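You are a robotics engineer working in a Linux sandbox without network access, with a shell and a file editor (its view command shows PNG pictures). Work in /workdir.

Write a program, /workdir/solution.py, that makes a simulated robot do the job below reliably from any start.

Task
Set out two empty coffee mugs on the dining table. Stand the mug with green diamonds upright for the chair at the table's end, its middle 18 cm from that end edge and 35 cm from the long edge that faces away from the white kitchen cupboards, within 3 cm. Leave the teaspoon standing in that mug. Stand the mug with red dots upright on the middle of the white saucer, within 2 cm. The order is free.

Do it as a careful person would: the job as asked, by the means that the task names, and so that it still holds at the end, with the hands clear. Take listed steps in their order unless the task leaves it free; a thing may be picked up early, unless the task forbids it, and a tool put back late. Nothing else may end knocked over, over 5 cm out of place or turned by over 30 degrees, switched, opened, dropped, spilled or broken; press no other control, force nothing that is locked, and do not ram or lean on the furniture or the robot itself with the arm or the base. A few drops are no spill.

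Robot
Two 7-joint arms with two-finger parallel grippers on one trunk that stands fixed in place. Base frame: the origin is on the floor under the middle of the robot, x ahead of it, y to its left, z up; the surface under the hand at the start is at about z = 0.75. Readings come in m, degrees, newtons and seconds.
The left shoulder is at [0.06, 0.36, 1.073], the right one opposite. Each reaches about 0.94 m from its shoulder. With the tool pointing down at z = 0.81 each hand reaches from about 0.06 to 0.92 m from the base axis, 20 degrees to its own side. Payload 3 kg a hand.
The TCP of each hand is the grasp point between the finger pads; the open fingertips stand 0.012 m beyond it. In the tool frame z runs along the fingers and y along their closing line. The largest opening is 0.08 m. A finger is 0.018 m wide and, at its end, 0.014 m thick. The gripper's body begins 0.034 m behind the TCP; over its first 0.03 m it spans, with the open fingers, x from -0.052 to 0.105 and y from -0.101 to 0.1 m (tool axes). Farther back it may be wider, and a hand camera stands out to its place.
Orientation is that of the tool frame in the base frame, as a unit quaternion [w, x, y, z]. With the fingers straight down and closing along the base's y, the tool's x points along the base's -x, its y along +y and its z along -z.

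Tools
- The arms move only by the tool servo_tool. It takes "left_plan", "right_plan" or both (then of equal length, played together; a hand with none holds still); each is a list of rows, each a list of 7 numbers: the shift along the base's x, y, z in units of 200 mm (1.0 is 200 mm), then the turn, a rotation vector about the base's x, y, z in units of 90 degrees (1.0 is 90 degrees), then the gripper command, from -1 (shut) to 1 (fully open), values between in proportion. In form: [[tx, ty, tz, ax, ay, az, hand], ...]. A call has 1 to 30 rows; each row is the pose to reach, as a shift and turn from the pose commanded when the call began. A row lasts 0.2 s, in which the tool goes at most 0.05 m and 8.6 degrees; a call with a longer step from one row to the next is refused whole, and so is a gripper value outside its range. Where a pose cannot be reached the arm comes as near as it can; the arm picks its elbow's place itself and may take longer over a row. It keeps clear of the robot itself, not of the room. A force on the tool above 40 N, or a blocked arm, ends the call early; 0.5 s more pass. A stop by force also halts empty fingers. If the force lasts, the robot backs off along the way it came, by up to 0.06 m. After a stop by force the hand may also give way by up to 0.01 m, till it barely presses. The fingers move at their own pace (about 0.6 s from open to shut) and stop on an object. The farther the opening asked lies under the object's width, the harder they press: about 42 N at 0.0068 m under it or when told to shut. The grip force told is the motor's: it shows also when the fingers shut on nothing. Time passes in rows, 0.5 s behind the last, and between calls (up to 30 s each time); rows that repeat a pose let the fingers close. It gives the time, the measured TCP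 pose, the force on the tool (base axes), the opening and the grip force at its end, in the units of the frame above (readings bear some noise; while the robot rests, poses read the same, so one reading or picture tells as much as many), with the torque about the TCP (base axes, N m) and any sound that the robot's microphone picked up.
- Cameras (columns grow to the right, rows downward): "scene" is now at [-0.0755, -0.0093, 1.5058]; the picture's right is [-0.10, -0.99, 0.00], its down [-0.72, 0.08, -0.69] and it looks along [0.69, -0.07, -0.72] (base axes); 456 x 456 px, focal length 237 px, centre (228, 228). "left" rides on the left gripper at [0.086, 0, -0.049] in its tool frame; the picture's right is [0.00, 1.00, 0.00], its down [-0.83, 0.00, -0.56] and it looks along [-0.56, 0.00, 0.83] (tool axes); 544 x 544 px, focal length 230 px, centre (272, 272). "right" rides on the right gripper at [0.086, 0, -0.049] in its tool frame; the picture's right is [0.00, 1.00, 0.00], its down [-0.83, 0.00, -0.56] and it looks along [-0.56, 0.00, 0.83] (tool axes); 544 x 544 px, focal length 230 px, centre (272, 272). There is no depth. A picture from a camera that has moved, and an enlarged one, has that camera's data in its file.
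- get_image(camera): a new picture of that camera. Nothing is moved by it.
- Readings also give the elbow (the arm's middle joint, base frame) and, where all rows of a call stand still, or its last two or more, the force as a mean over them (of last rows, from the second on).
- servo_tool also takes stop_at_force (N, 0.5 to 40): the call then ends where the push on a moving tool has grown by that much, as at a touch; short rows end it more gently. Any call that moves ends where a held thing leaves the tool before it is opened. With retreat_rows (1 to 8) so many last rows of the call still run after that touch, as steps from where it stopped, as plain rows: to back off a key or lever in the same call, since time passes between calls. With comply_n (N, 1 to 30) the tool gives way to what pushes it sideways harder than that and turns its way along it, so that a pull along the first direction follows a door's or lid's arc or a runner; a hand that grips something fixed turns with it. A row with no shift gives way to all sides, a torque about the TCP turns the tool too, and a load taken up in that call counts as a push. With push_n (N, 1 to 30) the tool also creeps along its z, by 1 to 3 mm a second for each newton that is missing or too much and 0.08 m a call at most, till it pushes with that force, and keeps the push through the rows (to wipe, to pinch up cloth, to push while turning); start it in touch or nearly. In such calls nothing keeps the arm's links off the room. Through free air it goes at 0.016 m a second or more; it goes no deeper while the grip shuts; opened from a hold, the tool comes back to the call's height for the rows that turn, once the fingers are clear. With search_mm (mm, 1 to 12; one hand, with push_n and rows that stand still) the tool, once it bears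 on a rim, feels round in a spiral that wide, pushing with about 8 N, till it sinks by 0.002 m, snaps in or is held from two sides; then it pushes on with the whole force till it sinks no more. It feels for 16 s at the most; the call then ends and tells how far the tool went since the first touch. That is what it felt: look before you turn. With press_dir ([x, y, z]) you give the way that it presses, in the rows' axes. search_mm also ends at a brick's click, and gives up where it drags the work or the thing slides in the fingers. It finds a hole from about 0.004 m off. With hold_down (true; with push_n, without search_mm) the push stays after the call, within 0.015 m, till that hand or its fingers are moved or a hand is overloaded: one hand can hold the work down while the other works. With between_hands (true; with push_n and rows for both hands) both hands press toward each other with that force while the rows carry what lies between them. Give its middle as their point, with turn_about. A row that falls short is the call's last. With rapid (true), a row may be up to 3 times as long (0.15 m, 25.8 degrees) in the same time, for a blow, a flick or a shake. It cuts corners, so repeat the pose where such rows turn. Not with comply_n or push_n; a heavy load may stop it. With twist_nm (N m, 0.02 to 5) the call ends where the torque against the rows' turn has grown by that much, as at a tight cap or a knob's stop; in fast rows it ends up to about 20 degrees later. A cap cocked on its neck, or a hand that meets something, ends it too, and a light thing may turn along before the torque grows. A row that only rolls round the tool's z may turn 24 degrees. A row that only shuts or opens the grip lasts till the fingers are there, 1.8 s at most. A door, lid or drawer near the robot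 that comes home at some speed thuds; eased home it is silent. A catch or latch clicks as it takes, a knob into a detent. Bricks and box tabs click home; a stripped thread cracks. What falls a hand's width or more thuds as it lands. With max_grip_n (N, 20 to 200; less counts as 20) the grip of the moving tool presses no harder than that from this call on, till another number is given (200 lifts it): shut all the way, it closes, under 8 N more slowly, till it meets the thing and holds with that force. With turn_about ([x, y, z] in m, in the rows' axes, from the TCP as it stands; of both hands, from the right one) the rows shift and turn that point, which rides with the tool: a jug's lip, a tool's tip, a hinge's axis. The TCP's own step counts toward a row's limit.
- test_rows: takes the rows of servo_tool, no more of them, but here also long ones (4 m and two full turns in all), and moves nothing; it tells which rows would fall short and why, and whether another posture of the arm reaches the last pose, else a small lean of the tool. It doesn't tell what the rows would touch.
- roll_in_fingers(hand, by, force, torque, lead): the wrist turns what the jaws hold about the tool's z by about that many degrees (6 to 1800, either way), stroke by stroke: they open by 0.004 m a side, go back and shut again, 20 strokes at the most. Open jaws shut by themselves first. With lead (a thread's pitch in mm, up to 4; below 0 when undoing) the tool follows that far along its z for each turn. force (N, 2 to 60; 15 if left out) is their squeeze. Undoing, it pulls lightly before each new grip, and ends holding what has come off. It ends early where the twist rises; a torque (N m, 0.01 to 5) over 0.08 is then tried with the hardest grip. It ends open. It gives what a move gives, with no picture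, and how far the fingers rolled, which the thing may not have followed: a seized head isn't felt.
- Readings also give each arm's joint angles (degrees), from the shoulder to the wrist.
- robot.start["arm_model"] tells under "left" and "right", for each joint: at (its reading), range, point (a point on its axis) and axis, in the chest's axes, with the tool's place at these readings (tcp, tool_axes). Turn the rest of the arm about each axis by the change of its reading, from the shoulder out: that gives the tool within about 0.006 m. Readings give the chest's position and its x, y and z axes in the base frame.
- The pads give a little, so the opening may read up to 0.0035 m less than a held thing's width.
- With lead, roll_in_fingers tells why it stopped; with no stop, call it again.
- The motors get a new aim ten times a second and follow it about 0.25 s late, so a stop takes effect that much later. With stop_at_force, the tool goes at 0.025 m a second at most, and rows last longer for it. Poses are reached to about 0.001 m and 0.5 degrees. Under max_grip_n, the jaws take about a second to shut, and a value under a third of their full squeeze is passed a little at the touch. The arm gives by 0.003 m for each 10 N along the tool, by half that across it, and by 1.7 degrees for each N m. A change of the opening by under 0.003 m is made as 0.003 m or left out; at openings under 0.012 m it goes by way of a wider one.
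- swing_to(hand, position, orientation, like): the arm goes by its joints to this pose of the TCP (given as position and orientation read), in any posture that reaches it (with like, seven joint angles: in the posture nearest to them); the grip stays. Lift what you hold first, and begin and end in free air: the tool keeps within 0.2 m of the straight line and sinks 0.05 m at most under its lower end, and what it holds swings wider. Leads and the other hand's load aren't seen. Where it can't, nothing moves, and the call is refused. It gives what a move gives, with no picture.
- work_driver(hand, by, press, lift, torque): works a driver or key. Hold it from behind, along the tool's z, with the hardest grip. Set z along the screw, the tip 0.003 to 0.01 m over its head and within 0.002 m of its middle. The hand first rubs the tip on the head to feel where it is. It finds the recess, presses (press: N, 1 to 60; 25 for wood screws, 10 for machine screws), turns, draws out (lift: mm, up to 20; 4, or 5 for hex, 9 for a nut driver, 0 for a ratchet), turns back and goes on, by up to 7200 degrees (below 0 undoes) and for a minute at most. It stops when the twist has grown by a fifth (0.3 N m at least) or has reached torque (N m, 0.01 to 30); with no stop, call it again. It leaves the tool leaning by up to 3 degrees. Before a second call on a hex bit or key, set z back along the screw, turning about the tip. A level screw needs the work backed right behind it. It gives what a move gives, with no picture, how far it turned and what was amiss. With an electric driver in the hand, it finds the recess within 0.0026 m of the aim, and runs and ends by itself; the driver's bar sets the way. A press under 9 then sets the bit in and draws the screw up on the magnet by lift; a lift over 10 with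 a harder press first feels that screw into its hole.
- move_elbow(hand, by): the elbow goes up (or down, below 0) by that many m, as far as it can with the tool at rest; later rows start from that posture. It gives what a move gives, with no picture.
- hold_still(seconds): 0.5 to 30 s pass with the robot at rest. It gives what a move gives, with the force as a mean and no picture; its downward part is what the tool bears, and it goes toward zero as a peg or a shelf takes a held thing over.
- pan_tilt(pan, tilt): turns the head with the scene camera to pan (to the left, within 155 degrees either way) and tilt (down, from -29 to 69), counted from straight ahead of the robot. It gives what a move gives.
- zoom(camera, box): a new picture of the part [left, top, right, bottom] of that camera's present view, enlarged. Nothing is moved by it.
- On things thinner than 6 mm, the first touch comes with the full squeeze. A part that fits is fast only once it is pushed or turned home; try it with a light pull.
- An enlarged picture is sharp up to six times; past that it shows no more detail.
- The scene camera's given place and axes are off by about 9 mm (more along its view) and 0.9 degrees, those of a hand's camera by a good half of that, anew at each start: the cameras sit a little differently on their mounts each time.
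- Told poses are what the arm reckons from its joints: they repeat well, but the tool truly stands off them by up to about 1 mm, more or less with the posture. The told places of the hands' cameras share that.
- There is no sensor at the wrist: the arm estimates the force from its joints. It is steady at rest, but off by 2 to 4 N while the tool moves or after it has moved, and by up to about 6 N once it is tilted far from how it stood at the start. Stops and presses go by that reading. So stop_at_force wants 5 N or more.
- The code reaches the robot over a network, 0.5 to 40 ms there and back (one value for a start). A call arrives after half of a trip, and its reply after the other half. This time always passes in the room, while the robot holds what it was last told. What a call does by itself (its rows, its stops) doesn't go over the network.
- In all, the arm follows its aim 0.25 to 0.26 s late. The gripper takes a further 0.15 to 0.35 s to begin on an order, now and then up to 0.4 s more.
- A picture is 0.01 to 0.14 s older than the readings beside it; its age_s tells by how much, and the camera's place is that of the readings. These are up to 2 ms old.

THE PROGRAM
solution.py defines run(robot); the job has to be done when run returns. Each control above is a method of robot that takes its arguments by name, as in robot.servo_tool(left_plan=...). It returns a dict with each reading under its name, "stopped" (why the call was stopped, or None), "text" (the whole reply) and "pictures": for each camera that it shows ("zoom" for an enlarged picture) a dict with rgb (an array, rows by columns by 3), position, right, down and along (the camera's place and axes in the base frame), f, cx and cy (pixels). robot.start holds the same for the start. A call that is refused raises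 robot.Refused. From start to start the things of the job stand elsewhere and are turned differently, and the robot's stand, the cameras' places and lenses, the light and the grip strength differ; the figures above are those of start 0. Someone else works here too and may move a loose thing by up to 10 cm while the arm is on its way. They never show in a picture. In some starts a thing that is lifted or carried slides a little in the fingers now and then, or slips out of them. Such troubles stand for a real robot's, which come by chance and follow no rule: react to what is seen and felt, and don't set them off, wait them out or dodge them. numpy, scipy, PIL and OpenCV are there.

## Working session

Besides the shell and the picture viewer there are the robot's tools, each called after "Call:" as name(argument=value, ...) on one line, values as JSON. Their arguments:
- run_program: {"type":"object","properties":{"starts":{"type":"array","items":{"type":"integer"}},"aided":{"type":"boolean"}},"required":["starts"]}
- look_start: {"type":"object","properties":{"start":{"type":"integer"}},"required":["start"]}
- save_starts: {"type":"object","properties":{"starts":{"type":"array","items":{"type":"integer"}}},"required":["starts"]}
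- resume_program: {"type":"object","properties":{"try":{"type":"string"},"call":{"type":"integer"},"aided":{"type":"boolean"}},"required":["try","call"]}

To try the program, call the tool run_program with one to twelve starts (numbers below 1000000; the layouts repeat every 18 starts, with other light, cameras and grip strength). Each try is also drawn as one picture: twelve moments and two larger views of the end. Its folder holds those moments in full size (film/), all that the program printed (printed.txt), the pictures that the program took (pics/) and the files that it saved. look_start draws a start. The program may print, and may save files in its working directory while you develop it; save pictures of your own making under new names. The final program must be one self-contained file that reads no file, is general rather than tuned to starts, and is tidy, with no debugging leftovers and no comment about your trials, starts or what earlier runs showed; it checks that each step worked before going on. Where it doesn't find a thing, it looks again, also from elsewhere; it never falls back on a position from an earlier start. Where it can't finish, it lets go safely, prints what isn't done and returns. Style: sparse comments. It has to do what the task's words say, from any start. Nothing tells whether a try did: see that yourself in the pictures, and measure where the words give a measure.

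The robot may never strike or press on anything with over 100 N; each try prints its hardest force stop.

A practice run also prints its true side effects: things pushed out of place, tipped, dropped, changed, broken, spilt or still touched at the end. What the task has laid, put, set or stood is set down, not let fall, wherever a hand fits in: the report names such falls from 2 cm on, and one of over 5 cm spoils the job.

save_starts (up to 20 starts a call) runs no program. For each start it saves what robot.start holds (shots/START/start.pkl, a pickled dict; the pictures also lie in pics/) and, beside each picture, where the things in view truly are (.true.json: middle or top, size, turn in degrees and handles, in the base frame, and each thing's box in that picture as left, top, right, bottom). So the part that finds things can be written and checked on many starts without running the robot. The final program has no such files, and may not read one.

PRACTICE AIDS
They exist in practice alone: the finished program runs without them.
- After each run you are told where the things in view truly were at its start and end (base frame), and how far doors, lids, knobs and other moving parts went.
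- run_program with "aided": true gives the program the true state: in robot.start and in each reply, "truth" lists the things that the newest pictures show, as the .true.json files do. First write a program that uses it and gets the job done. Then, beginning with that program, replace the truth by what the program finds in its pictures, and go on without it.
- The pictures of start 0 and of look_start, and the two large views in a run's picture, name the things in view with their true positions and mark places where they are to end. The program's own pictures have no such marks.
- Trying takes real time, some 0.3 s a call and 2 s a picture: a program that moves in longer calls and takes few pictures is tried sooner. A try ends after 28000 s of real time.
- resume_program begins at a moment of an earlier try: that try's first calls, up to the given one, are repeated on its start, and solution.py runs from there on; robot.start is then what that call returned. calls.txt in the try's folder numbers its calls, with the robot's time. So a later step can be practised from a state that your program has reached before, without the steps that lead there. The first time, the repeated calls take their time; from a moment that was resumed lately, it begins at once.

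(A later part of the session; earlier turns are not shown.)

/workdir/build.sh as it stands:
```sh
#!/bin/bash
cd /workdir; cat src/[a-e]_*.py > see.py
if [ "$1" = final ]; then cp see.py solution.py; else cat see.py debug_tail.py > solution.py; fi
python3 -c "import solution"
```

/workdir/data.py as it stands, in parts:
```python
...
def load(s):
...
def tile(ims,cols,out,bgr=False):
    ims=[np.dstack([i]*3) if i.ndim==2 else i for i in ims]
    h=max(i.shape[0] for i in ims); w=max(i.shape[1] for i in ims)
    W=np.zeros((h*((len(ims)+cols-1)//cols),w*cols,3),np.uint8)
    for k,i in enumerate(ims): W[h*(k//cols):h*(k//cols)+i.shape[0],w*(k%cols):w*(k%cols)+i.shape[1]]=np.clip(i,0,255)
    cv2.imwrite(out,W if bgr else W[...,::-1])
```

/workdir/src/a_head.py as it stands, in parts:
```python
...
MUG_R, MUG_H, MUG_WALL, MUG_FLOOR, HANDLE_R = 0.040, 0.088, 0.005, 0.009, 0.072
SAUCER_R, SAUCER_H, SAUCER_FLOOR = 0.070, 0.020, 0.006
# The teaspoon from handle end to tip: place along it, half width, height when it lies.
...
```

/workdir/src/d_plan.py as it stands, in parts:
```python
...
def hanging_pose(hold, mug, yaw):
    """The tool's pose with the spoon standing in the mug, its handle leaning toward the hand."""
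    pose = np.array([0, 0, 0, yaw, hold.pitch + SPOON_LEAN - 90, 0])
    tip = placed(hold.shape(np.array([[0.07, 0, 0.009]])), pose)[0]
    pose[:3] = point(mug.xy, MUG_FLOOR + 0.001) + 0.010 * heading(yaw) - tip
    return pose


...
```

```bash
cd /workdir && cat src/e_job.py debug_tail.py data.py
```

```text
# ---------------------------------------------------------------- the job

VIEWPOINTS = {"left": np.array([[0.66, 0.38, 1.05, -50, 5, 0], [0.68, 0.22, 1.08, 0, 25, 0],
                                [0.50, 0.33, 1.12, 0, 15, 0]]),
              "right": np.array([[0.68, -0.30, 1.05, 50, 5, 0], [0.68, -0.12, 1.08, 0, 25, 0],
                                 [0.50, -0.35, 1.12, 0, 15, 0]])}
CLEAR_Z = 1.0


@dataclass
class Scene:
    table: Table
    clutter: np.ndarray
    saucer: np.ndarray
    dotted: Mug
    diamond: Mug
    spoon: Spoon
    spoon_lean: float

    @property
    def goal(self):
        return self.table.spot(FROM_SIDE, FROM_END)

    def room(self, *without):
        clouds = {"clutter": self.clutter, "saucer": saucer_points(self.saucer),
                  "dotted": self.dotted.points(), "diamond": self.diamond.points(),
                  "spoon": self.spoon.points() if self.spoon else self.contents()}
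        return Room(self.table, [cloud for name, cloud in clouds.items() if name not in without])

    def contents(self):
        if self.spoon_lean is None:
            return np.zeros((0, 3))
        return standing_spoon(self.diamond, self.spoon_lean, np.linspace(0, 0.145, 30))

    def undone(self):
        checks = {"dotted": distance(self.dotted.middle, self.saucer) < 0.009,
                  "diamond": distance(self.diamond.middle, self.goal) < 0.012,
                  "spoon": self.spoon_lean is not None}
        return [name for name, done in checks.items() if not done]


class Job:
    def __init__(self, robot):
        self.arms = [Arm(robot, "left"), Arm(robot, "right")]
        self.table = None

    def park(self):
        for arm in self.arms:
            home, pose = VIEWPOINTS[arm.side][-1], arm.pose
            if np.abs(pose - home)[:3].max() > 0.01:
                above = lifted(pose, max(CLEAR_Z - pose[2], 0))
                arm.try_move(above, step=0.025)
                arm.grip = 1.0
                arm.try_move(home)

    def gather_views(self, shift):
        views = []
        for arm in self.arms:
            own = []
            for pose in VIEWPOINTS[arm.side] + shift * [1, arm.outward, 1, arm.outward, 1, 1]:
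                arm.try_move(pose)
                own.append(arm.look())
            if arm.mount is None:
                arm.mount = camera_mount(own)
            views += [v.remount(np.zeros(6) if arm.mount is None else arm.mount) for v in own]
        return views

    def survey(self):
        views = []
        for shift in np.array([[0, 0, 0, 0, 0, 0], [-0.08, -0.04, -0.03, -25, -12, 0]]):
            views += self.gather_views(shift)
            space, saucer = standing_space(views), find_saucer(views)
            dotted, diamond = find_mug(views, space, "red"), find_mug(views, space, "green")
            if saucer is None or dotted is None or diamond is None:
                continue
            for mug in (dotted, diamond):
                if distance(mug.xy, saucer) < SAUCER_R - MUG_R:
                    mug.foot = SAUCER_FLOOR
                    mug.xy = fit_mug(views, mug.xy, mug.foot)[0]
            self.table = self.table or find_table(views, [saucer, dotted.xy, diamond.xy])
            if self.table is None:
                continue
            known = np.vstack([saucer_points(saucer), dotted.points(), diamond.points()])
            clutter = find_clutter(views, space, known)
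            lean = find_standing_spoon(views, diamond)
            spoon = find_spoon(views, self.table, np.vstack([known, clutter])) if lean is None else None
            return Scene(self.table, clutter, saucer, dotted, diamond, spoon, lean)
        raise Setback("a mug, the saucer or the table's edges could not be found")

    def next_step(self, scene):
        undone = scene.undone()
        if "dotted" in undone:
            plan = plan_mug(self.arms, scene.room("dotted", "saucer"), scene.dotted, scene.saucer,
                            SAUCER_FLOOR, [])
            if plan.arm:
                return self.move_mug(plan, scene.dotted, scene.saucer)
        aside, spoon_cost = Plan(np.inf), 0.0
        if scene.spoon:
            mug = replace(scene.diamond, xy=scene.goal) if "diamond" in undone else scene.diamond
            room = scene.room("spoon", "diamond")
            into = plan_spoon_into(self.arms, room, scene.spoon, mug)
            spoon_cost = into.cost
            if into.cost > 3:
                places = open_places(self.arms, room, scene.spoon, mug)
                aside = plan_spoon_aside(self.arms, scene.room("spoon"), scene.spoon, places)
                if "diamond" in undone:
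                    later = plan_spoon_aside(self.arms, room.plus(mug.points()), scene.spoon, places)
                    spoon_cost = min(spoon_cost, later.cost)
            if aside.cost + 1 < spoon_cost:
                return self.lay_spoon_aside(aside, scene.spoon)
            if undone == ["spoon"] and np.isfinite(into.cost):
                return self.stand_spoon(into, scene.spoon, scene.diamond)
        if "diamond" in undone:
            room = scene.room("diamond") if scene.spoon else scene.room("diamond", "spoon")
            plan = plan_mug(self.arms, room, scene.diamond, scene.goal, 0.0, scene.contents())
            if plan.arm:
                return self.move_mug(plan, scene.diamond)
        if aside.arm:
            return self.lay_spoon_aside(aside, scene.spoon)
        raise Setback("no free way was found for the next step")

    def pick(self, plan, opening, heights, sighted):
        """Comes down on a thing, correcting by a new picture at each height, and grips it."""
        arm, grasp = plan.arm, plan.grasp
        arm.grip = opening / 0.04 - 1
        arm.move(lifted(grasp, 2 * HOVER), lifted(grasp, HOVER))
        for height, allowed in zip(heights, (0.016, 0.008)):
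            seen = sighted(arm.look())
            if distance(seen, grasp) > allowed or abs(seen[3] - grasp[3]) > 8:
                raise Setback("the thing has moved")
            grasp = seen
            arm.move(lifted(grasp, height + 0.035), lifted(grasp, height), step=0.01, stop_at_force=8)
        return grasp

    @contextmanager
    def holding(self, arm, grasp, opening):
        """Shuts the hand. After a setback, what it still holds goes back to where it was."""
        arm.open_to(0.0)
        trail = [lifted(grasp, 0.015)]

        def carry(goal, **options):
            if not 0.002 < arm.width < 0.013:
                raise Setback("the fingers hold nothing")
            arm.move(goal, **{"step": 0.02, "turn": 6.0, **options})
            trail.append(goal)
        try:
            carry(trail[0], step=0.005)
            yield carry
        except Setback:
            if arm.width > 0.002:
                arm.try_move(*trail[::-1], step=0.02, turn=6.0)
                arm.feel_down(np.r_[arm.pose[:2], grasp[2], arm.pose[3:]])
            raise
        finally:
            arm.open_to(opening if arm.width > 0.002 else 0.015)

    def move_mug(self, plan, mug, saucer=None):
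        arm, release = plan.arm, plan.release

        def sighted(view):
            xy, support = fit_mug([view], mug.xy, mug.foot)
            if support < 0.3:
                raise Setback("the mug is not where it was seen")
            return plan.grasp + np.r_[xy - mug.xy, 0, 0, 0, 0]
        grasp = self.pick(plan, RIM_OPENING, (0.042, 0.0), sighted)
        with self.holding(arm, grasp, RIM_OPENING) as carry:
            for pose in [np.r_[grasp[:2], plan.route[0][2:]], *plan.route[1:]]:
                carry(pose)
            if saucer is not None:
                held = placed(in_tool(mug.points(), plan.grasp), arm.pose)
                xy, support = fit_saucer([arm.look().hide(held)], saucer)
                if support < 0.4 or distance(xy, saucer) > 0.014:
                    raise Setback("the saucer is not where it was seen")
                release = release + np.r_[xy - saucer, 0, 0, 0, 0]
            carry(lifted(release, 0.018), step=0.01, stop_at_force=8)
            arm.feel_down(release)

    def pick_spoon(self, plan, spoon):
        def sighted(view):
            seen, support = fit_spoon(view, spoon)
            if support < 0.3:
                raise Setback("the spoon is not where it was seen")
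            pose = plan.hold.pose(seen)
            pose[3] = plan.grasp[3] + wrapped(pose[3] - plan.grasp[3])
            return pose
        grasp = self.pick(plan, plan.hold.opening, (0.03, 0.012), sighted)
        plan.arm.try_move(lifted(grasp, 0.0008), step=0.002, stop_at_force=6)
        if plan.arm.pose[2] > grasp[2] + 0.003:
            raise Setback("the fingertips met something above the table")
        return grasp

    def lay_spoon_aside(self, plan, spoon):
        grasp = self.pick_spoon(plan, spoon)
        with self.holding(plan.arm, grasp, 0.028) as carry:
            for pose in [np.r_[grasp[:2], plan.route[0][2], grasp[3:]], *plan.route[1:]]:
                carry(pose)
            carry(lifted(plan.release, 0.012), step=0.01)
            plan.arm.try_move(lifted(plan.release, 0.001), step=0.002, stop_at_force=6)

    def stand_spoon(self, plan, spoon, mug):
        arm, grasp = plan.arm, self.pick_spoon(plan, spoon)
        with self.holding(arm, grasp, 0.024) as carry:
            carry(lifted(grasp, 0.17))
            carry(lifted(plan.release, SPOON_HOVER))
            view = arm.look()
            hold, support = fit_hold(view, plan.hold)
            if support < 0.5:
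                raise Setback("the spoon does not show in the fingers")
            xy, support = fit_mug([view.hide(placed(hold.shape(spoon_outline(0.002)), arm.pose))], mug.xy)
            if support < 0.3 or distance(xy, mug.xy) > 0.014:
                raise Setback("the mug is not where it was seen")
            release = hanging_pose(hold, replace(mug, xy=xy), plan.release[3])
            carry(lifted(release, SPOON_HOVER))
            carry(lifted(release, 0.015), step=0.01, stop_at_force=8)
            arm.try_move(release, step=0.002, stop_at_force=6)
        back = arm.pose - np.r_[0.06 * tool_axes(arm.pose)[:, 2], 0, 0, 0]
        arm.move(back, step=0.008)


def run(robot):
    job, undone = Job(robot), ["dotted", "diamond", "spoon"]
    for steps_left in range(14, -1, -1):
        job.park()
        try:
            scene = job.survey()
            undone = scene.undone()
            if not undone or not steps_left:
                break
            job.next_step(scene)
        except Setback as setback:
            print("Looking again:", setback)
    job.park()
    print("Not done: " + ", ".join(undone) if undone else "Done.")


# ======== DEBUG WRAPPER (development only) ========
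import pickle as _pk, sys as _sys, time as _time
np.set_printoptions(precision=3, suppress=True, linewidth=200)
_LOG, _EV = [], []
def _say(*a):
    _EV.append(' '.join(str(x) for x in a))
_look = Arm.look
def _dlook(self):
    r = self.robot.get_image(camera=self.side); p = r["pictures"][self.side]
    _LOG.append(dict(pic=dict(p), pose=self.pose, opening=self.width, side=self.side, tag=_sys._getframe(1).f_code.co_name,
                     truth=r.get('truth') or self.reply.get('truth'), ev=len(_EV), joints=self.read('joint angles')))
    _say('look', len(_LOG)-1, self.side, _LOG[-1]['tag'])
    return View(p, self.pose, self.width, np.zeros(6) if self.mount is None else self.mount)
Arm.look = _dlook
_servo = Arm.servo
def _dservo(self, rows, **o):
    _servo(self, rows, **o)
    _say('  servo', self.side[0], len(rows), 't', self.reply['clock'], self.pose, 'w', self.width, 'F', self.read('ft_force'), 'j', np.round(self.read('joint angles')).astype(int), (self.reply['stopped'] or '')[:90], self.reply.get('sound') or '')
Arm.servo = _dservo
def _wrap(name, show):
    f = globals()[name]
    def g(*a, **k):
        t = _time.process_time(); r = f(*a, **k)
        if _sys._getframe(1).f_code.co_name not in ('find_mug', 'find_spoon', 'find_saucer', '<genexpr>', '<listcomp>'):
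            _say(name, show(r), f'{_time.process_time()-t:.1f}s')
        return r
    globals()[name] = g
def _sp(p): return f"{p.cost:.1f}" + ('' if p.arm is None else f" {p.arm.side} {p.grasp} {p.release} {p.hold or ''}" + (f" lift {p.route[0][2]-p.grasp[2]:.3f} via {p.route[1][:2]}" if p.route else ''))
for _n in ('fit_mug', 'fit_saucer', 'fit_spoon', 'fit_hold', 'find_mug', 'find_saucer', 'find_spoon', 'find_table', 'find_standing_spoon'): _wrap(_n, repr)
for _n in ('plan_mug', 'plan_spoon_into', 'plan_spoon_aside'): _wrap(_n, _sp)
def _step(name):
    f = getattr(Job, name)
    def g(self, plan, *a):
        _say('STEP', name); print(name, f'{plan.cost:.1f}', plan.arm.side[0], end='; ')
        try: return f(self, plan, *a)
        except Setback as e:
            _say('SETBACK', e); raise
    setattr(Job, name, g)
for _n in ('move_mug', 'lay_spoon_aside', 'stand_spoon'): _step(_n)
_init = Job.__init__
def _dinit(self, robot):
    _init(self, robot); globals()['_JOB'] = self
Job.__init__ = _dinit
_ns = Job.next_step
def _dns(self, scene):
    if scene.undone() == ["spoon"] and scene.spoon is None or getattr(self, "stood", 0): raise SystemExit
    _ns(self, scene); self.stood = any("STEP stand" in e for e in _EV[-40:])
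Job.next_step = _dns
_run = run
def run(robot):
    try: _run(robot)
    except SystemExit: pass
    finally:
        _pk.dump(dict(views=_LOG, mounts={a.side: a.mount for a in _JOB.arms}), open('log.pkl', 'wb'))
        open('events.txt', 'w').write('\n'.join(_EV))
import pickle,glob,numpy as np,cv2
def load(s):
    f=glob.glob(f'/workdir/runs/00[56]_start{s}/log.pkl')[0]
    L=pickle.load(open(f,'rb')); T=L[0]['T0']
    top=np.array(T['east half dining table top']['top'][:2])
    G={'top':top}
    for n,k in(('diamond mug','diamond'),('dotted mug','dotted')):
        a=np.radians(T[n]['yaw']); G[k]=np.array(T[n]['centre'][:2])-0.016*np.array([np.cos(a),np.sin(a)]); G[k+'_yaw']=T[n]['yaw']
    G['saucer']=np.array(T['saucer']['centre'][:2]); G['spoon']=np.array(T['teaspoon']['centre'][:2]); G['spoon_yaw']=T['teaspoon']['yaw']
    G['glass']=top+[-0.11,-0.33]
    return L,G
def start(s): return pickle.load(open(f'/workdir/shots/{s}/start.pkl','rb'))
def tile(ims,cols,out,bgr=False):
    ims=[np.dstack([i]*3) if i.ndim==2 else i for i in ims]
    h=max(i.shape[0] for i in ims); w=max(i.shape[1] for i in ims)
    W=np.zeros((h*((len(ims)+cols-1)//cols),w*cols,3),np.uint8)
    for k,i in enumerate(ims): W[h*(k//cols):h*(k//cols)+i.shape[0],w*(k%cols):w*(k%cols)+i.shape[1]]=np.clip(i,0,255)
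    cv2.imwrite(out,W if bgr else W[...,::-1])
```

```bash
cd /workdir && cat > /tmp/v.py <<'E'
import pickle,sys,numpy as np
sys.path.insert(0,'/workdir')
from data import tile
L=pickle.load(open('/workdir/runs/010_start5/log.pkl','rb'))
V=L['views']
print([(i,v['tag'][:4]) for i,v in enumerate(V)])
tile([v['pic']['rgb'] for v in V[-6:]],3,'/tmp/m.png')
E
python3 /tmp/v.py; tail -40 runs/010_start5/events.txt
```

```text
[(0, 'gath'), (1, 'gath'), (2, 'gath'), (3, 'gath'), (4, 'gath'), (5, 'gath'), (6, 'pick'), (7, 'pick'), (8, 'move'), (9, 'gath'), (10, 'gath'), (11, 'gath'), (12, 'gath'), (13, 'gath'), (14, 'gath'), (15, 'pick'), (16, 'pick'), (17, 'gath'), (18, 'gath'), (19, 'gath'), (20, 'gath'), (21, 'gath'), (22, 'gath'), (23, 'pick'), (24, 'pick'), (25, 'stan'), (26, 'gath'), (27, 'gath'), (28, 'gath'), (29, 'gath'), (30, 'gath'), (31, 'gath')]
  servo r 19 t 118.3 [  0.637  -0.021   0.866 104.108  29.886   0.066] w 0.0278 F [-0.2, -0.1, -0.5] j [ 32  42   6  87 -34  68 -49]  
look 23 right pick
fit_spoon (Spoon(xy=array([ 0.642, -0.049]), yaw=np.float64(284.25)), 0.546547722369657) 0.0s
  servo r 8 t 121.8 [  0.635  -0.023   0.795 104.084  29.954   0.153] w 0.0278 F [-1.5, -0.3, -0.7] j [ 33  49   5  86 -36  63 -46]  
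look 24 right pick
fit_spoon (Spoon(xy=array([ 0.642, -0.049]), yaw=np.float64(283.5)), 0.4839567220536948) 0.0s
  servo r 6 t 124.6 [  0.636  -0.023   0.777 103.564  30.099  -0.393] w 0.0278 F [-1.2, 0.2, 0.4] j [ 33  52   5  85 -36  62 -45]  
  servo r 6 t 126.3 [  0.636  -0.023   0.766 103.576  29.951   0.184] w 0.0278 F [-1.1, 0.0, 1.3] j [ 33  53   5  84 -36  62 -45]  
  servo r 1 t 127.5 [  0.636  -0.023   0.766 103.576  29.951   0.184] w 0.0067 F [-1.1, 0.1, 1.4] j [ 33  53   5  84 -36  62 -45]  
  servo r 3 t 128.6 [  0.636  -0.023   0.78  103.65   29.773   0.184] w 0.0067 F [-0.6, 0.0, -1.4] j [ 33  51   5  84 -36  62 -45]  
  servo r 8 t 130.8 [  0.636  -0.023   0.934 103.6    30.41   -0.177] w 0.0067 F [-1.6, -0.1, -1.8] j [ 32  36   7  86 -33  74 -51]  
  servo r 13 t 134.1 [  0.699  -0.185   0.961  99.681 -46.089  -0.241] w 0.0067 F [-0.4, 1.4, -0.7] j [ -21   34   30   99   35   60 -114]  
look 25 right stand_spoon
fit_hold (Hold(along=np.float64(-0.029500000000000002), pitch=np.float64(31.5), flip=False, skew=0.0), 0.9448322968659578) 0.2s
fit_mug (array([ 0.702, -0.213]), 0.9730158891433325) 0.0s
  servo r 1 t 135.0 [  0.698  -0.185   0.962 100.277 -44.488   0.268] w 0.0067 F [-0.8, 0.4, -0.1] j [ -20   33   30   98   33   60 -113]  
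  servo r 9 t 139.2 [  0.697  -0.185   0.873 100.277 -44.488   0.268] w 0.0067 F [-0.1, -1.2, 0.5] j [ -18   42   29   99   32   53 -118]  
  servo r 8 t 141.3 [  0.697  -0.186   0.858  99.705 -44.365  -0.276] w 0.0067 F [-0.2, -1.0, 0.6] j [ -18   43   29   99   33   51 -119]  
  servo r 1 t 142.5 [  0.697  -0.185   0.858  99.705 -44.365  -0.276] w 0.0235 F [0.1, 0.1, -0.5] j [ -18   43   29   99   33   51 -119]  
  servo r 8 t 144.6 [  0.704  -0.227   0.901  99.705 -44.365  -0.276] w 0.0235 F [-0.4, 1.5, -0.1] j [ -22   39   28   98   32   58 -118]  
  servo r 4 t 146.0 [  0.704  -0.227   1.     99.624 -44.337  -0.243] w 0.0235 F [-0.5, -1.4, -0.6] j [ -24   30   30   97   32   66 -113]  
  servo r 17 t 149.9 [ 0.499 -0.349  1.12  -0.044 14.818  0.341] w 0.08 F [0.5, -0.4, 1.0] j [-27 -13  26 122   5  85  -4]  
  servo l 8 t 152.8 [  0.659   0.38    1.05  -50.11    4.765   0.177] w 0.08 F [-1.0, 0.0, -1.4] j [ 24  13 -27 106   2  65 -53]  
look 26 left gather_views
  servo l 8 t 155.0 [ 0.68   0.22   1.081  0.361 24.958 -0.038] w 0.08 F [-3.5, 0.2, -1.5] j [ 28  37 -26  64  18 107   4]  
look 27 left gather_views
  servo l 6 t 156.8 [ 0.5    0.33   1.119 -0.227 14.947 -0.03 ] w 0.08 F [-1.3, 0.2, -3.5] j [ 38 -13 -32 122  -5  85   9]  
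look 28 left gather_views
  servo r 8 t 159.1 [ 0.68  -0.299  1.051 50.116  5.07  -0.287] w 0.08 F [-0.9, -0.6, -0.6] j [-20  18  30  99 -13  69 -36]  
look 29 right gather_views
  servo r 8 t 161.5 [ 0.68  -0.12   1.079 -0.224 25.07  -0.05 ] w 0.08 F [0.6, 0.5, 0.8] j [  5  46  27  50  -8 110  27]  
look 30 right gather_views
  servo r 8 t 163.7 [ 0.501 -0.351  1.121  0.198 14.818  0.257] w 0.08 F [-1.2, 0.3, -0.2] j [-20 -12  19 122   4  85  -2]  
look 31 right gather_views
find_saucer array([0.417, 0.059]) 0.1s
find_mug Mug(xy=array([0.414, 0.052]), handle=np.float64(24.0), foot=0.0) 0.3s
find_mug Mug(xy=array([ 0.703, -0.213]), handle=np.float64(0.0), foot=0.0) 0.4s
fit_mug (array([0.417, 0.055]), 0.6067959428182123) 0.0s
find_standing_spoon None 0.0s
find_spoon None 2.8s
```

View /tmp/m.png

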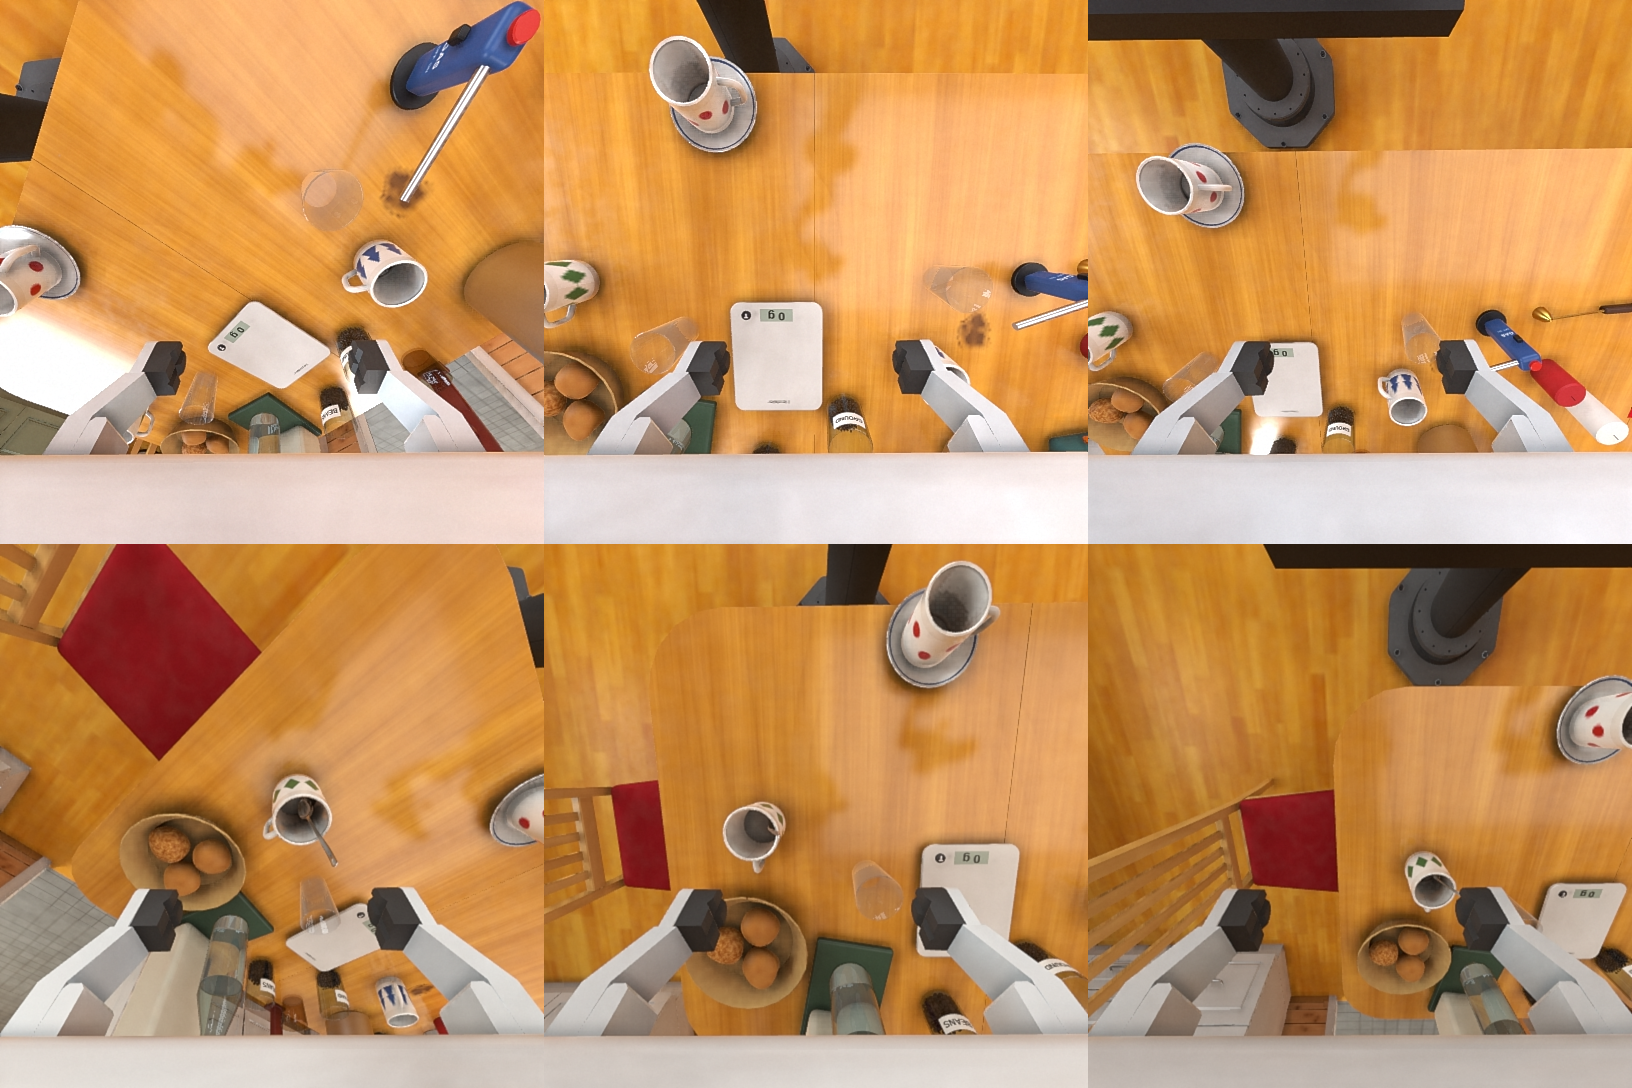

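```bash
cd /workdir && sed -i 's/SAUCER_FLOOR = 0.070, 0.020, 0.006/SAUCER_FLOOR = 0.070, 0.020, 0.008/' src/a_head.py && sed -i 's/its handle leaning toward the hand/its handle leaning away from the hand/' src/d_plan.py && ./build.sh
```

```text
(no output)
```

Call:
run_program(starts=[1,2,4,6,8,10], aided=true)

```text
start 1: the program ran to its end; ended at 239 s after 146 calls; force stops 0; side effects: none; picture: runs/011_start1/film.png
truly, at the start (base frame, m): diamond mug middle [0.461, -0.18, 0.794], turned 0.0 degrees; east half dining table top top [0.96, 0.25, 0.75], turned -90.0 degrees; teaspoon middle [0.683, -0.079, 0.757], turned -35.0 degrees; dotted mug middle [0.708, 0.046, 0.794], turned 90.0 degrees; saucer middle [0.508, -0.003, 0.761], turned -123.0 degrees; kitchen scale tare button middle [0.814, 0.045, 0.769], slid to -0.0 (shut 0.0, open 0.002); drinking glass middle [0.75, 0.4, 0.795], turned -90.0 degrees; kitchen scale middle [0.9, 0.1, 0.759], turned -90.0 degrees; drinking glass middle [0.85, -0.08, 0.795], turned -90.0 degrees; spruce mug middle [0.902, 0.366, 0.794], turned -120.0 degrees
truly, at the end (base frame, m): diamond mug middle [0.765, -0.272, 0.794], turned -5.0 degrees; east half dining table top top [0.96, 0.25, 0.75], turned -90.0 degrees; teaspoon middle [0.754, -0.241, 0.823], turned -117.0 degrees; dotted mug middle [0.495, 0.007, 0.802], turned 103.0 degrees; saucer middle [0.505, -0.002, 0.761], turned -120.0 degrees; drinking glass middle [0.75, 0.4, 0.795], turned -90.0 degrees
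truly, parts that move: kitchen scale tare button slides from 0 (shut) to 2 (open) mm: -0 at the start, -0 to -0 on the way, -0 at the end; candle lighter igniter slides from 0 (shut) to 3 (open) mm: -0 at the start, -0 to -0 on the way, -0 at the end; candle lighter gas slider slides from 0 (shut) to 12 (open) mm: 0 at the start, 0 to 0 on the way, 0 at the end; soda maker head slides from 0 (shut) to 52 (open) mm: 0.2 at the start, 0.2 to 0.2 on the way, 0.2 at the end
move_mug 0.1 l; move_mug 1.4 r; Looking again: the mug is not where it was seen
move_mug 0.0 r; lay_spoon_aside 1.8 r; Looking again: stopped in row 7 (right hand): the held thing left the tool; the commanded pose is now the measured one
stand_spoon 0.0 r;

start 2: the program ran to its end; ended at 217 s after 130 calls; force stops 0; side effects: none; picture: runs/011_start2/film.png
truly, at the start (base frame, m): diamond mug middle [0.525, -0.129, 0.794], turned 0.0 degrees; east half dining table top top [0.96, 0.35, 0.75], turned -90.0 degrees; teaspoon middle [0.67, 0.029, 0.757], turned -46.0 degrees; dotted mug middle [0.687, 0.243, 0.794], turned 90.0 degrees; saucer middle [0.478, 0.092, 0.761], turned 41.0 degrees; kitchen scale tare button middle [0.814, 0.145, 0.769], slid to -0.0 (shut 0.0, open 0.002); drinking glass middle [0.75, 0.5, 0.795], turned -90.0 degrees
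truly, at the end (base frame, m): diamond mug middle [0.768, -0.171, 0.794], turned 2.0 degrees; east half dining table top top [0.96, 0.35, 0.75], turned -90.0 degrees; teaspoon middle [0.757, -0.142, 0.823], turned -98.0 degrees; dotted mug middle [0.48, 0.099, 0.802], turned 82.0 degrees; saucer middle [0.478, 0.092, 0.761], turned 41.0 degrees; drinking glass middle [0.75, 0.5, 0.795], turned -90.0 degrees
truly, parts that move: kitchen scale tare button slides from 0 (shut) to 2 (open) mm: -0 at the start, -0 to -0 on the way, -0 at the end; candle lighter gas slider slides from 0 (shut) to 12 (open) mm: 0 at the start, 0 to 0 on the way, 0 at the end; soda maker head slides from 0 (shut) to 52 (open) mm: 0.2 at the start, 0.2 to 0.2 on the way, 0.2 at the end; candle lighter igniter slides from 0 (shut) to 3 (open) mm: -0 at the start, -0 to -0 on the way, -0 at the end
move_mug 0.1 l; move_mug 0.0 r; lay_spoon_aside 1.5 r; stand_spoon 0.0 r;

start 4: the program ran to its end; ended at 394 s after 223 calls; force stops 0; side effects: none; picture: runs/011_start4/film.png
truly, at the start (base frame, m): diamond mug middle [0.544, -0.145, 0.794], turned 0.0 degrees; east half dining table top top [0.96, 0.3, 0.75], turned -90.0 degrees; teaspoon middle [0.745, -0.056, 0.757], turned 96.0 degrees; dotted mug middle [0.738, 0.131, 0.794], turned 90.0 degrees; saucer middle [0.535, 0.026, 0.761], turned 14.0 degrees; drinking glass middle [0.75, 0.45, 0.795], turned -90.0 degrees; kitchen scale tare button middle [0.814, 0.095, 0.769], slid to -0.0 (shut 0.0, open 0.002)
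truly, at the end (base frame, m): diamond mug middle [0.766, -0.22, 0.794], turned 8.0 degrees; east half dining table top top [0.96, 0.3, 0.75], turned -90.0 degrees; teaspoon middle [0.761, -0.22, 0.813], turned -150.0 degrees; dotted mug middle [0.535, 0.033, 0.802], turned 84.0 degrees; saucer middle [0.535, 0.026, 0.761], turned 14.0 degrees; drinking glass middle [0.75, 0.45, 0.795], turned -90.0 degrees; candle lighter igniter middle [0.749, 0.622, 0.889], slid to -0.0 (shut 0.0, open 0.003)
truly, parts that move: kitchen scale tare button slides from 0 (shut) to 2 (open) mm: -0 at the start, -0 to -0 on the way, -0 at the end; candle lighter igniter slides from 0 (shut) to 3 (open) mm: -0 at the start, -0 to -0 on the way, -0 at the end; candle lighter gas slider slides from 0 (shut) to 12 (open) mm: 0 at the start, 0 to 0 on the way, 0 at the end; soda maker head slides from 0 (shut) to 52 (open) mm: 0.2 at the start, 0.2 to 0.2 on the way, 0.2 at the end
move_mug 0.5 l; move_mug 0.0 r; lay_spoon_aside 8.1 r; Looking again: the spoon is not where it was seen
lay_spoon_aside 8.6 r; Looking again: the spoon is not where it was seen
lay_spoon_aside 8.3 r; Looking again: the spoon is not where it was seen
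lay_spoon_aside 7.0 r; Looking again: the spoon is not where it was seen
stand_spoon 9.1 r; Looking again: the fingers hold nothing
lay_spoon_aside 5.9 r; stand_spoon 3.6 r; Looking again: the fingers hold nothing

start 6: the program ran to its end; ended at 210 s after 129 calls; force stops 0; side effects: none; picture: runs/011_start6/film.png
truly, at the start (base frame, m): diamond mug middle [0.61, -0.125, 0.794], turned 0.0 degrees; east half dining table top top [0.91, 0.35, 0.75], turned -90.0 degrees; teaspoon middle [0.668, 0.104, 0.757], turned -66.0 degrees; dotted mug middle [0.673, 0.263, 0.794], turned 90.0 degrees; saucer middle [0.501, 0.264, 0.761], turned 31.0 degrees; drinking glass middle [0.8, 0.02, 0.795], turned -90.0 degrees
truly, at the end (base frame, m): diamond mug middle [0.714, -0.172, 0.794], turned -4.0 degrees; east half dining table top top [0.91, 0.35, 0.75], turned -90.0 degrees; teaspoon middle [0.704, -0.141, 0.823], turned -106.0 degrees; dotted mug middle [0.497, 0.272, 0.802], turned 90.0 degrees; saucer middle [0.501, 0.264, 0.761], turned 31.0 degrees; drinking glass middle [0.7, 0.5, 0.795], turned -90.0 degrees
truly, parts that move: candle lighter igniter slides from 0 (shut) to 3 (open) mm: -0 at the start, -0 to -0 on the way, -0 at the end; candle lighter gas slider slides from 0 (shut) to 12 (open) mm: 0 at the start, 0 to 0 on the way, 0 at the end; kitchen scale tare button slides from 0 (shut) to 2 (open) mm: -0 at the start, -0 to -0 on the way, -0 at the end; soda maker head slides from 0 (shut) to 52 (open) mm: 0.2 at the start, 0.2 to 0.2 on the way, 0.2 at the end; soda maker gas button slides from 0 (shut) to 8 (open) mm: -0 at the start, -0 to -0 on the way, -0 at the end
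move_mug 1.8 l; move_mug 0.7 r; lay_spoon_aside 2.5 r; stand_spoon 1.5 r;

start 8: the program ran to its end; ended at 302 s after 177 calls; force stops 0; side effects: none; picture: runs/011_start8/film.png
truly, at the start (base frame, m): diamond mug middle [0.52, -0.05, 0.794], turned 0.0 degrees; east half dining table top top [0.91, 0.3, 0.75], turned -90.0 degrees; teaspoon middle [0.619, -0.059, 0.757], turned 82.0 degrees; dotted mug middle [0.681, 0.094, 0.794], turned 90.0 degrees; saucer middle [0.488, 0.125, 0.761], turned 19.0 degrees; drinking glass middle [0.7, 0.45, 0.795], turned -90.0 degrees; kitchen scale tare button middle [0.764, 0.095, 0.769], slid to -0.0 (shut 0.0, open 0.002); candle lighter igniter middle [0.699, 0.622, 0.889], slid to -0.0 (shut 0.0, open 0.003); drinking glass middle [0.8, -0.03, 0.795], turned -90.0 degrees; kitchen scale middle [0.85, 0.15, 0.759], turned -90.0 degrees; spruce mug middle [0.852, 0.416, 0.794], turned -120.0 degrees; candle lighter gas slider middle [0.68, 0.619, 0.842], slid to 0.0 (shut 0.0, open 0.012)
truly, at the end (base frame, m): diamond mug middle [0.712, -0.226, 0.794], turned 6.0 degrees; east half dining table top top [0.91, 0.3, 0.75], turned -90.0 degrees; teaspoon middle [0.719, -0.246, 0.823], turned 142.0 degrees; dotted mug middle [0.482, 0.134, 0.802], turned 95.0 degrees; saucer middle [0.488, 0.125, 0.761], turned 19.0 degrees; drinking glass middle [0.7, 0.45, 0.795], turned -90.0 degrees; candle lighter igniter middle [0.699, 0.622, 0.889], slid to -0.0 (shut 0.0, open 0.003); candle lighter gas slider middle [0.68, 0.619, 0.842], slid to 0.0 (shut 0.0, open 0.012)
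truly, parts that move: kitchen scale tare button slides from 0 (shut) to 2 (open) mm: -0 at the start, -0 to -0 on the way, -0 at the end; candle lighter igniter slides from 0 (shut) to 3 (open) mm: -0 at the start, -0 to -0 on the way, -0 at the end; candle lighter gas slider slides from 0 (shut) to 12 (open) mm: 0 at the start, 0 to 0 on the way, 0 at the end; soda maker head slides from 0 (shut) to 52 (open) mm: 0.2 at the start, 0.2 to 0.2 on the way, 0.2 at the end; soda maker gas button slides from 0 (shut) to 8 (open) mm: -0 at the start, -0 to -0 on the way, -0 at the end
move_mug 0.2 l; move_mug 0.2 r; lay_spoon_aside 1.0 l; Looking again: no free way was found for the next step
Looking again: no free way was found for the next step
Looking again: no free way was found for the next step
Looking again: no free way was found for the next step
stand_spoon 5.6 r;

start 10: the program ran to its end; ended at 259 s after 151 calls; force stops 0; side effects: none; picture: runs/011_start10/film.png
truly, at the start (base frame, m): diamond mug middle [0.627, -0.265, 0.794], turned 0.0 degrees; east half dining table top top [1.01, 0.25, 0.75], turned -90.0 degrees; teaspoon middle [0.78, -0.08, 0.757], turned -90.0 degrees; dotted mug middle [0.731, 0.145, 0.794], turned 90.0 degrees; saucer middle [0.52, 0.034, 0.761], turned 159.0 degrees; drinking glass middle [0.8, 0.4, 0.795], turned -90.0 degrees; kitchen scale tare button middle [0.864, 0.045, 0.769], slid to -0.0 (shut 0.0, open 0.002); candle lighter igniter middle [0.799, 0.572, 0.889], slid to -0.0 (shut 0.0, open 0.003)
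truly, at the end (base frame, m): diamond mug middle [0.817, -0.267, 0.794], turned -2.0 degrees; east half dining table top top [1.01, 0.25, 0.75], turned -90.0 degrees; teaspoon middle [0.819, -0.242, 0.824], turned -140.0 degrees; dotted mug middle [0.522, 0.041, 0.802], turned 86.0 degrees; saucer middle [0.52, 0.034, 0.761], turned 159.0 degrees
truly, parts that move: kitchen scale tare button slides from 0 (shut) to 2 (open) mm: -0 at the start, -0 to -0 on the way, -0 at the end; candle lighter igniter slides from 0 (shut) to 3 (open) mm: -0 at the start, -0 to -0 on the way, -0 at the end; candle lighter gas slider slides from 0 (shut) to 12 (open) mm: 0 at the start, 0 to 0 on the way, 0 at the end; soda maker head slides from 0 (shut) to 52 (open) mm: 0.2 at the start, 0.2 to 0.2 on the way, 0.2 at the end
move_mug 0.0 l; move_mug 0.0 r; lay_spoon_aside 5.5 r; Looking again: the fingers hold nothing
lay_spoon_aside 4.3 r; stand_spoon 0.0 r;
```

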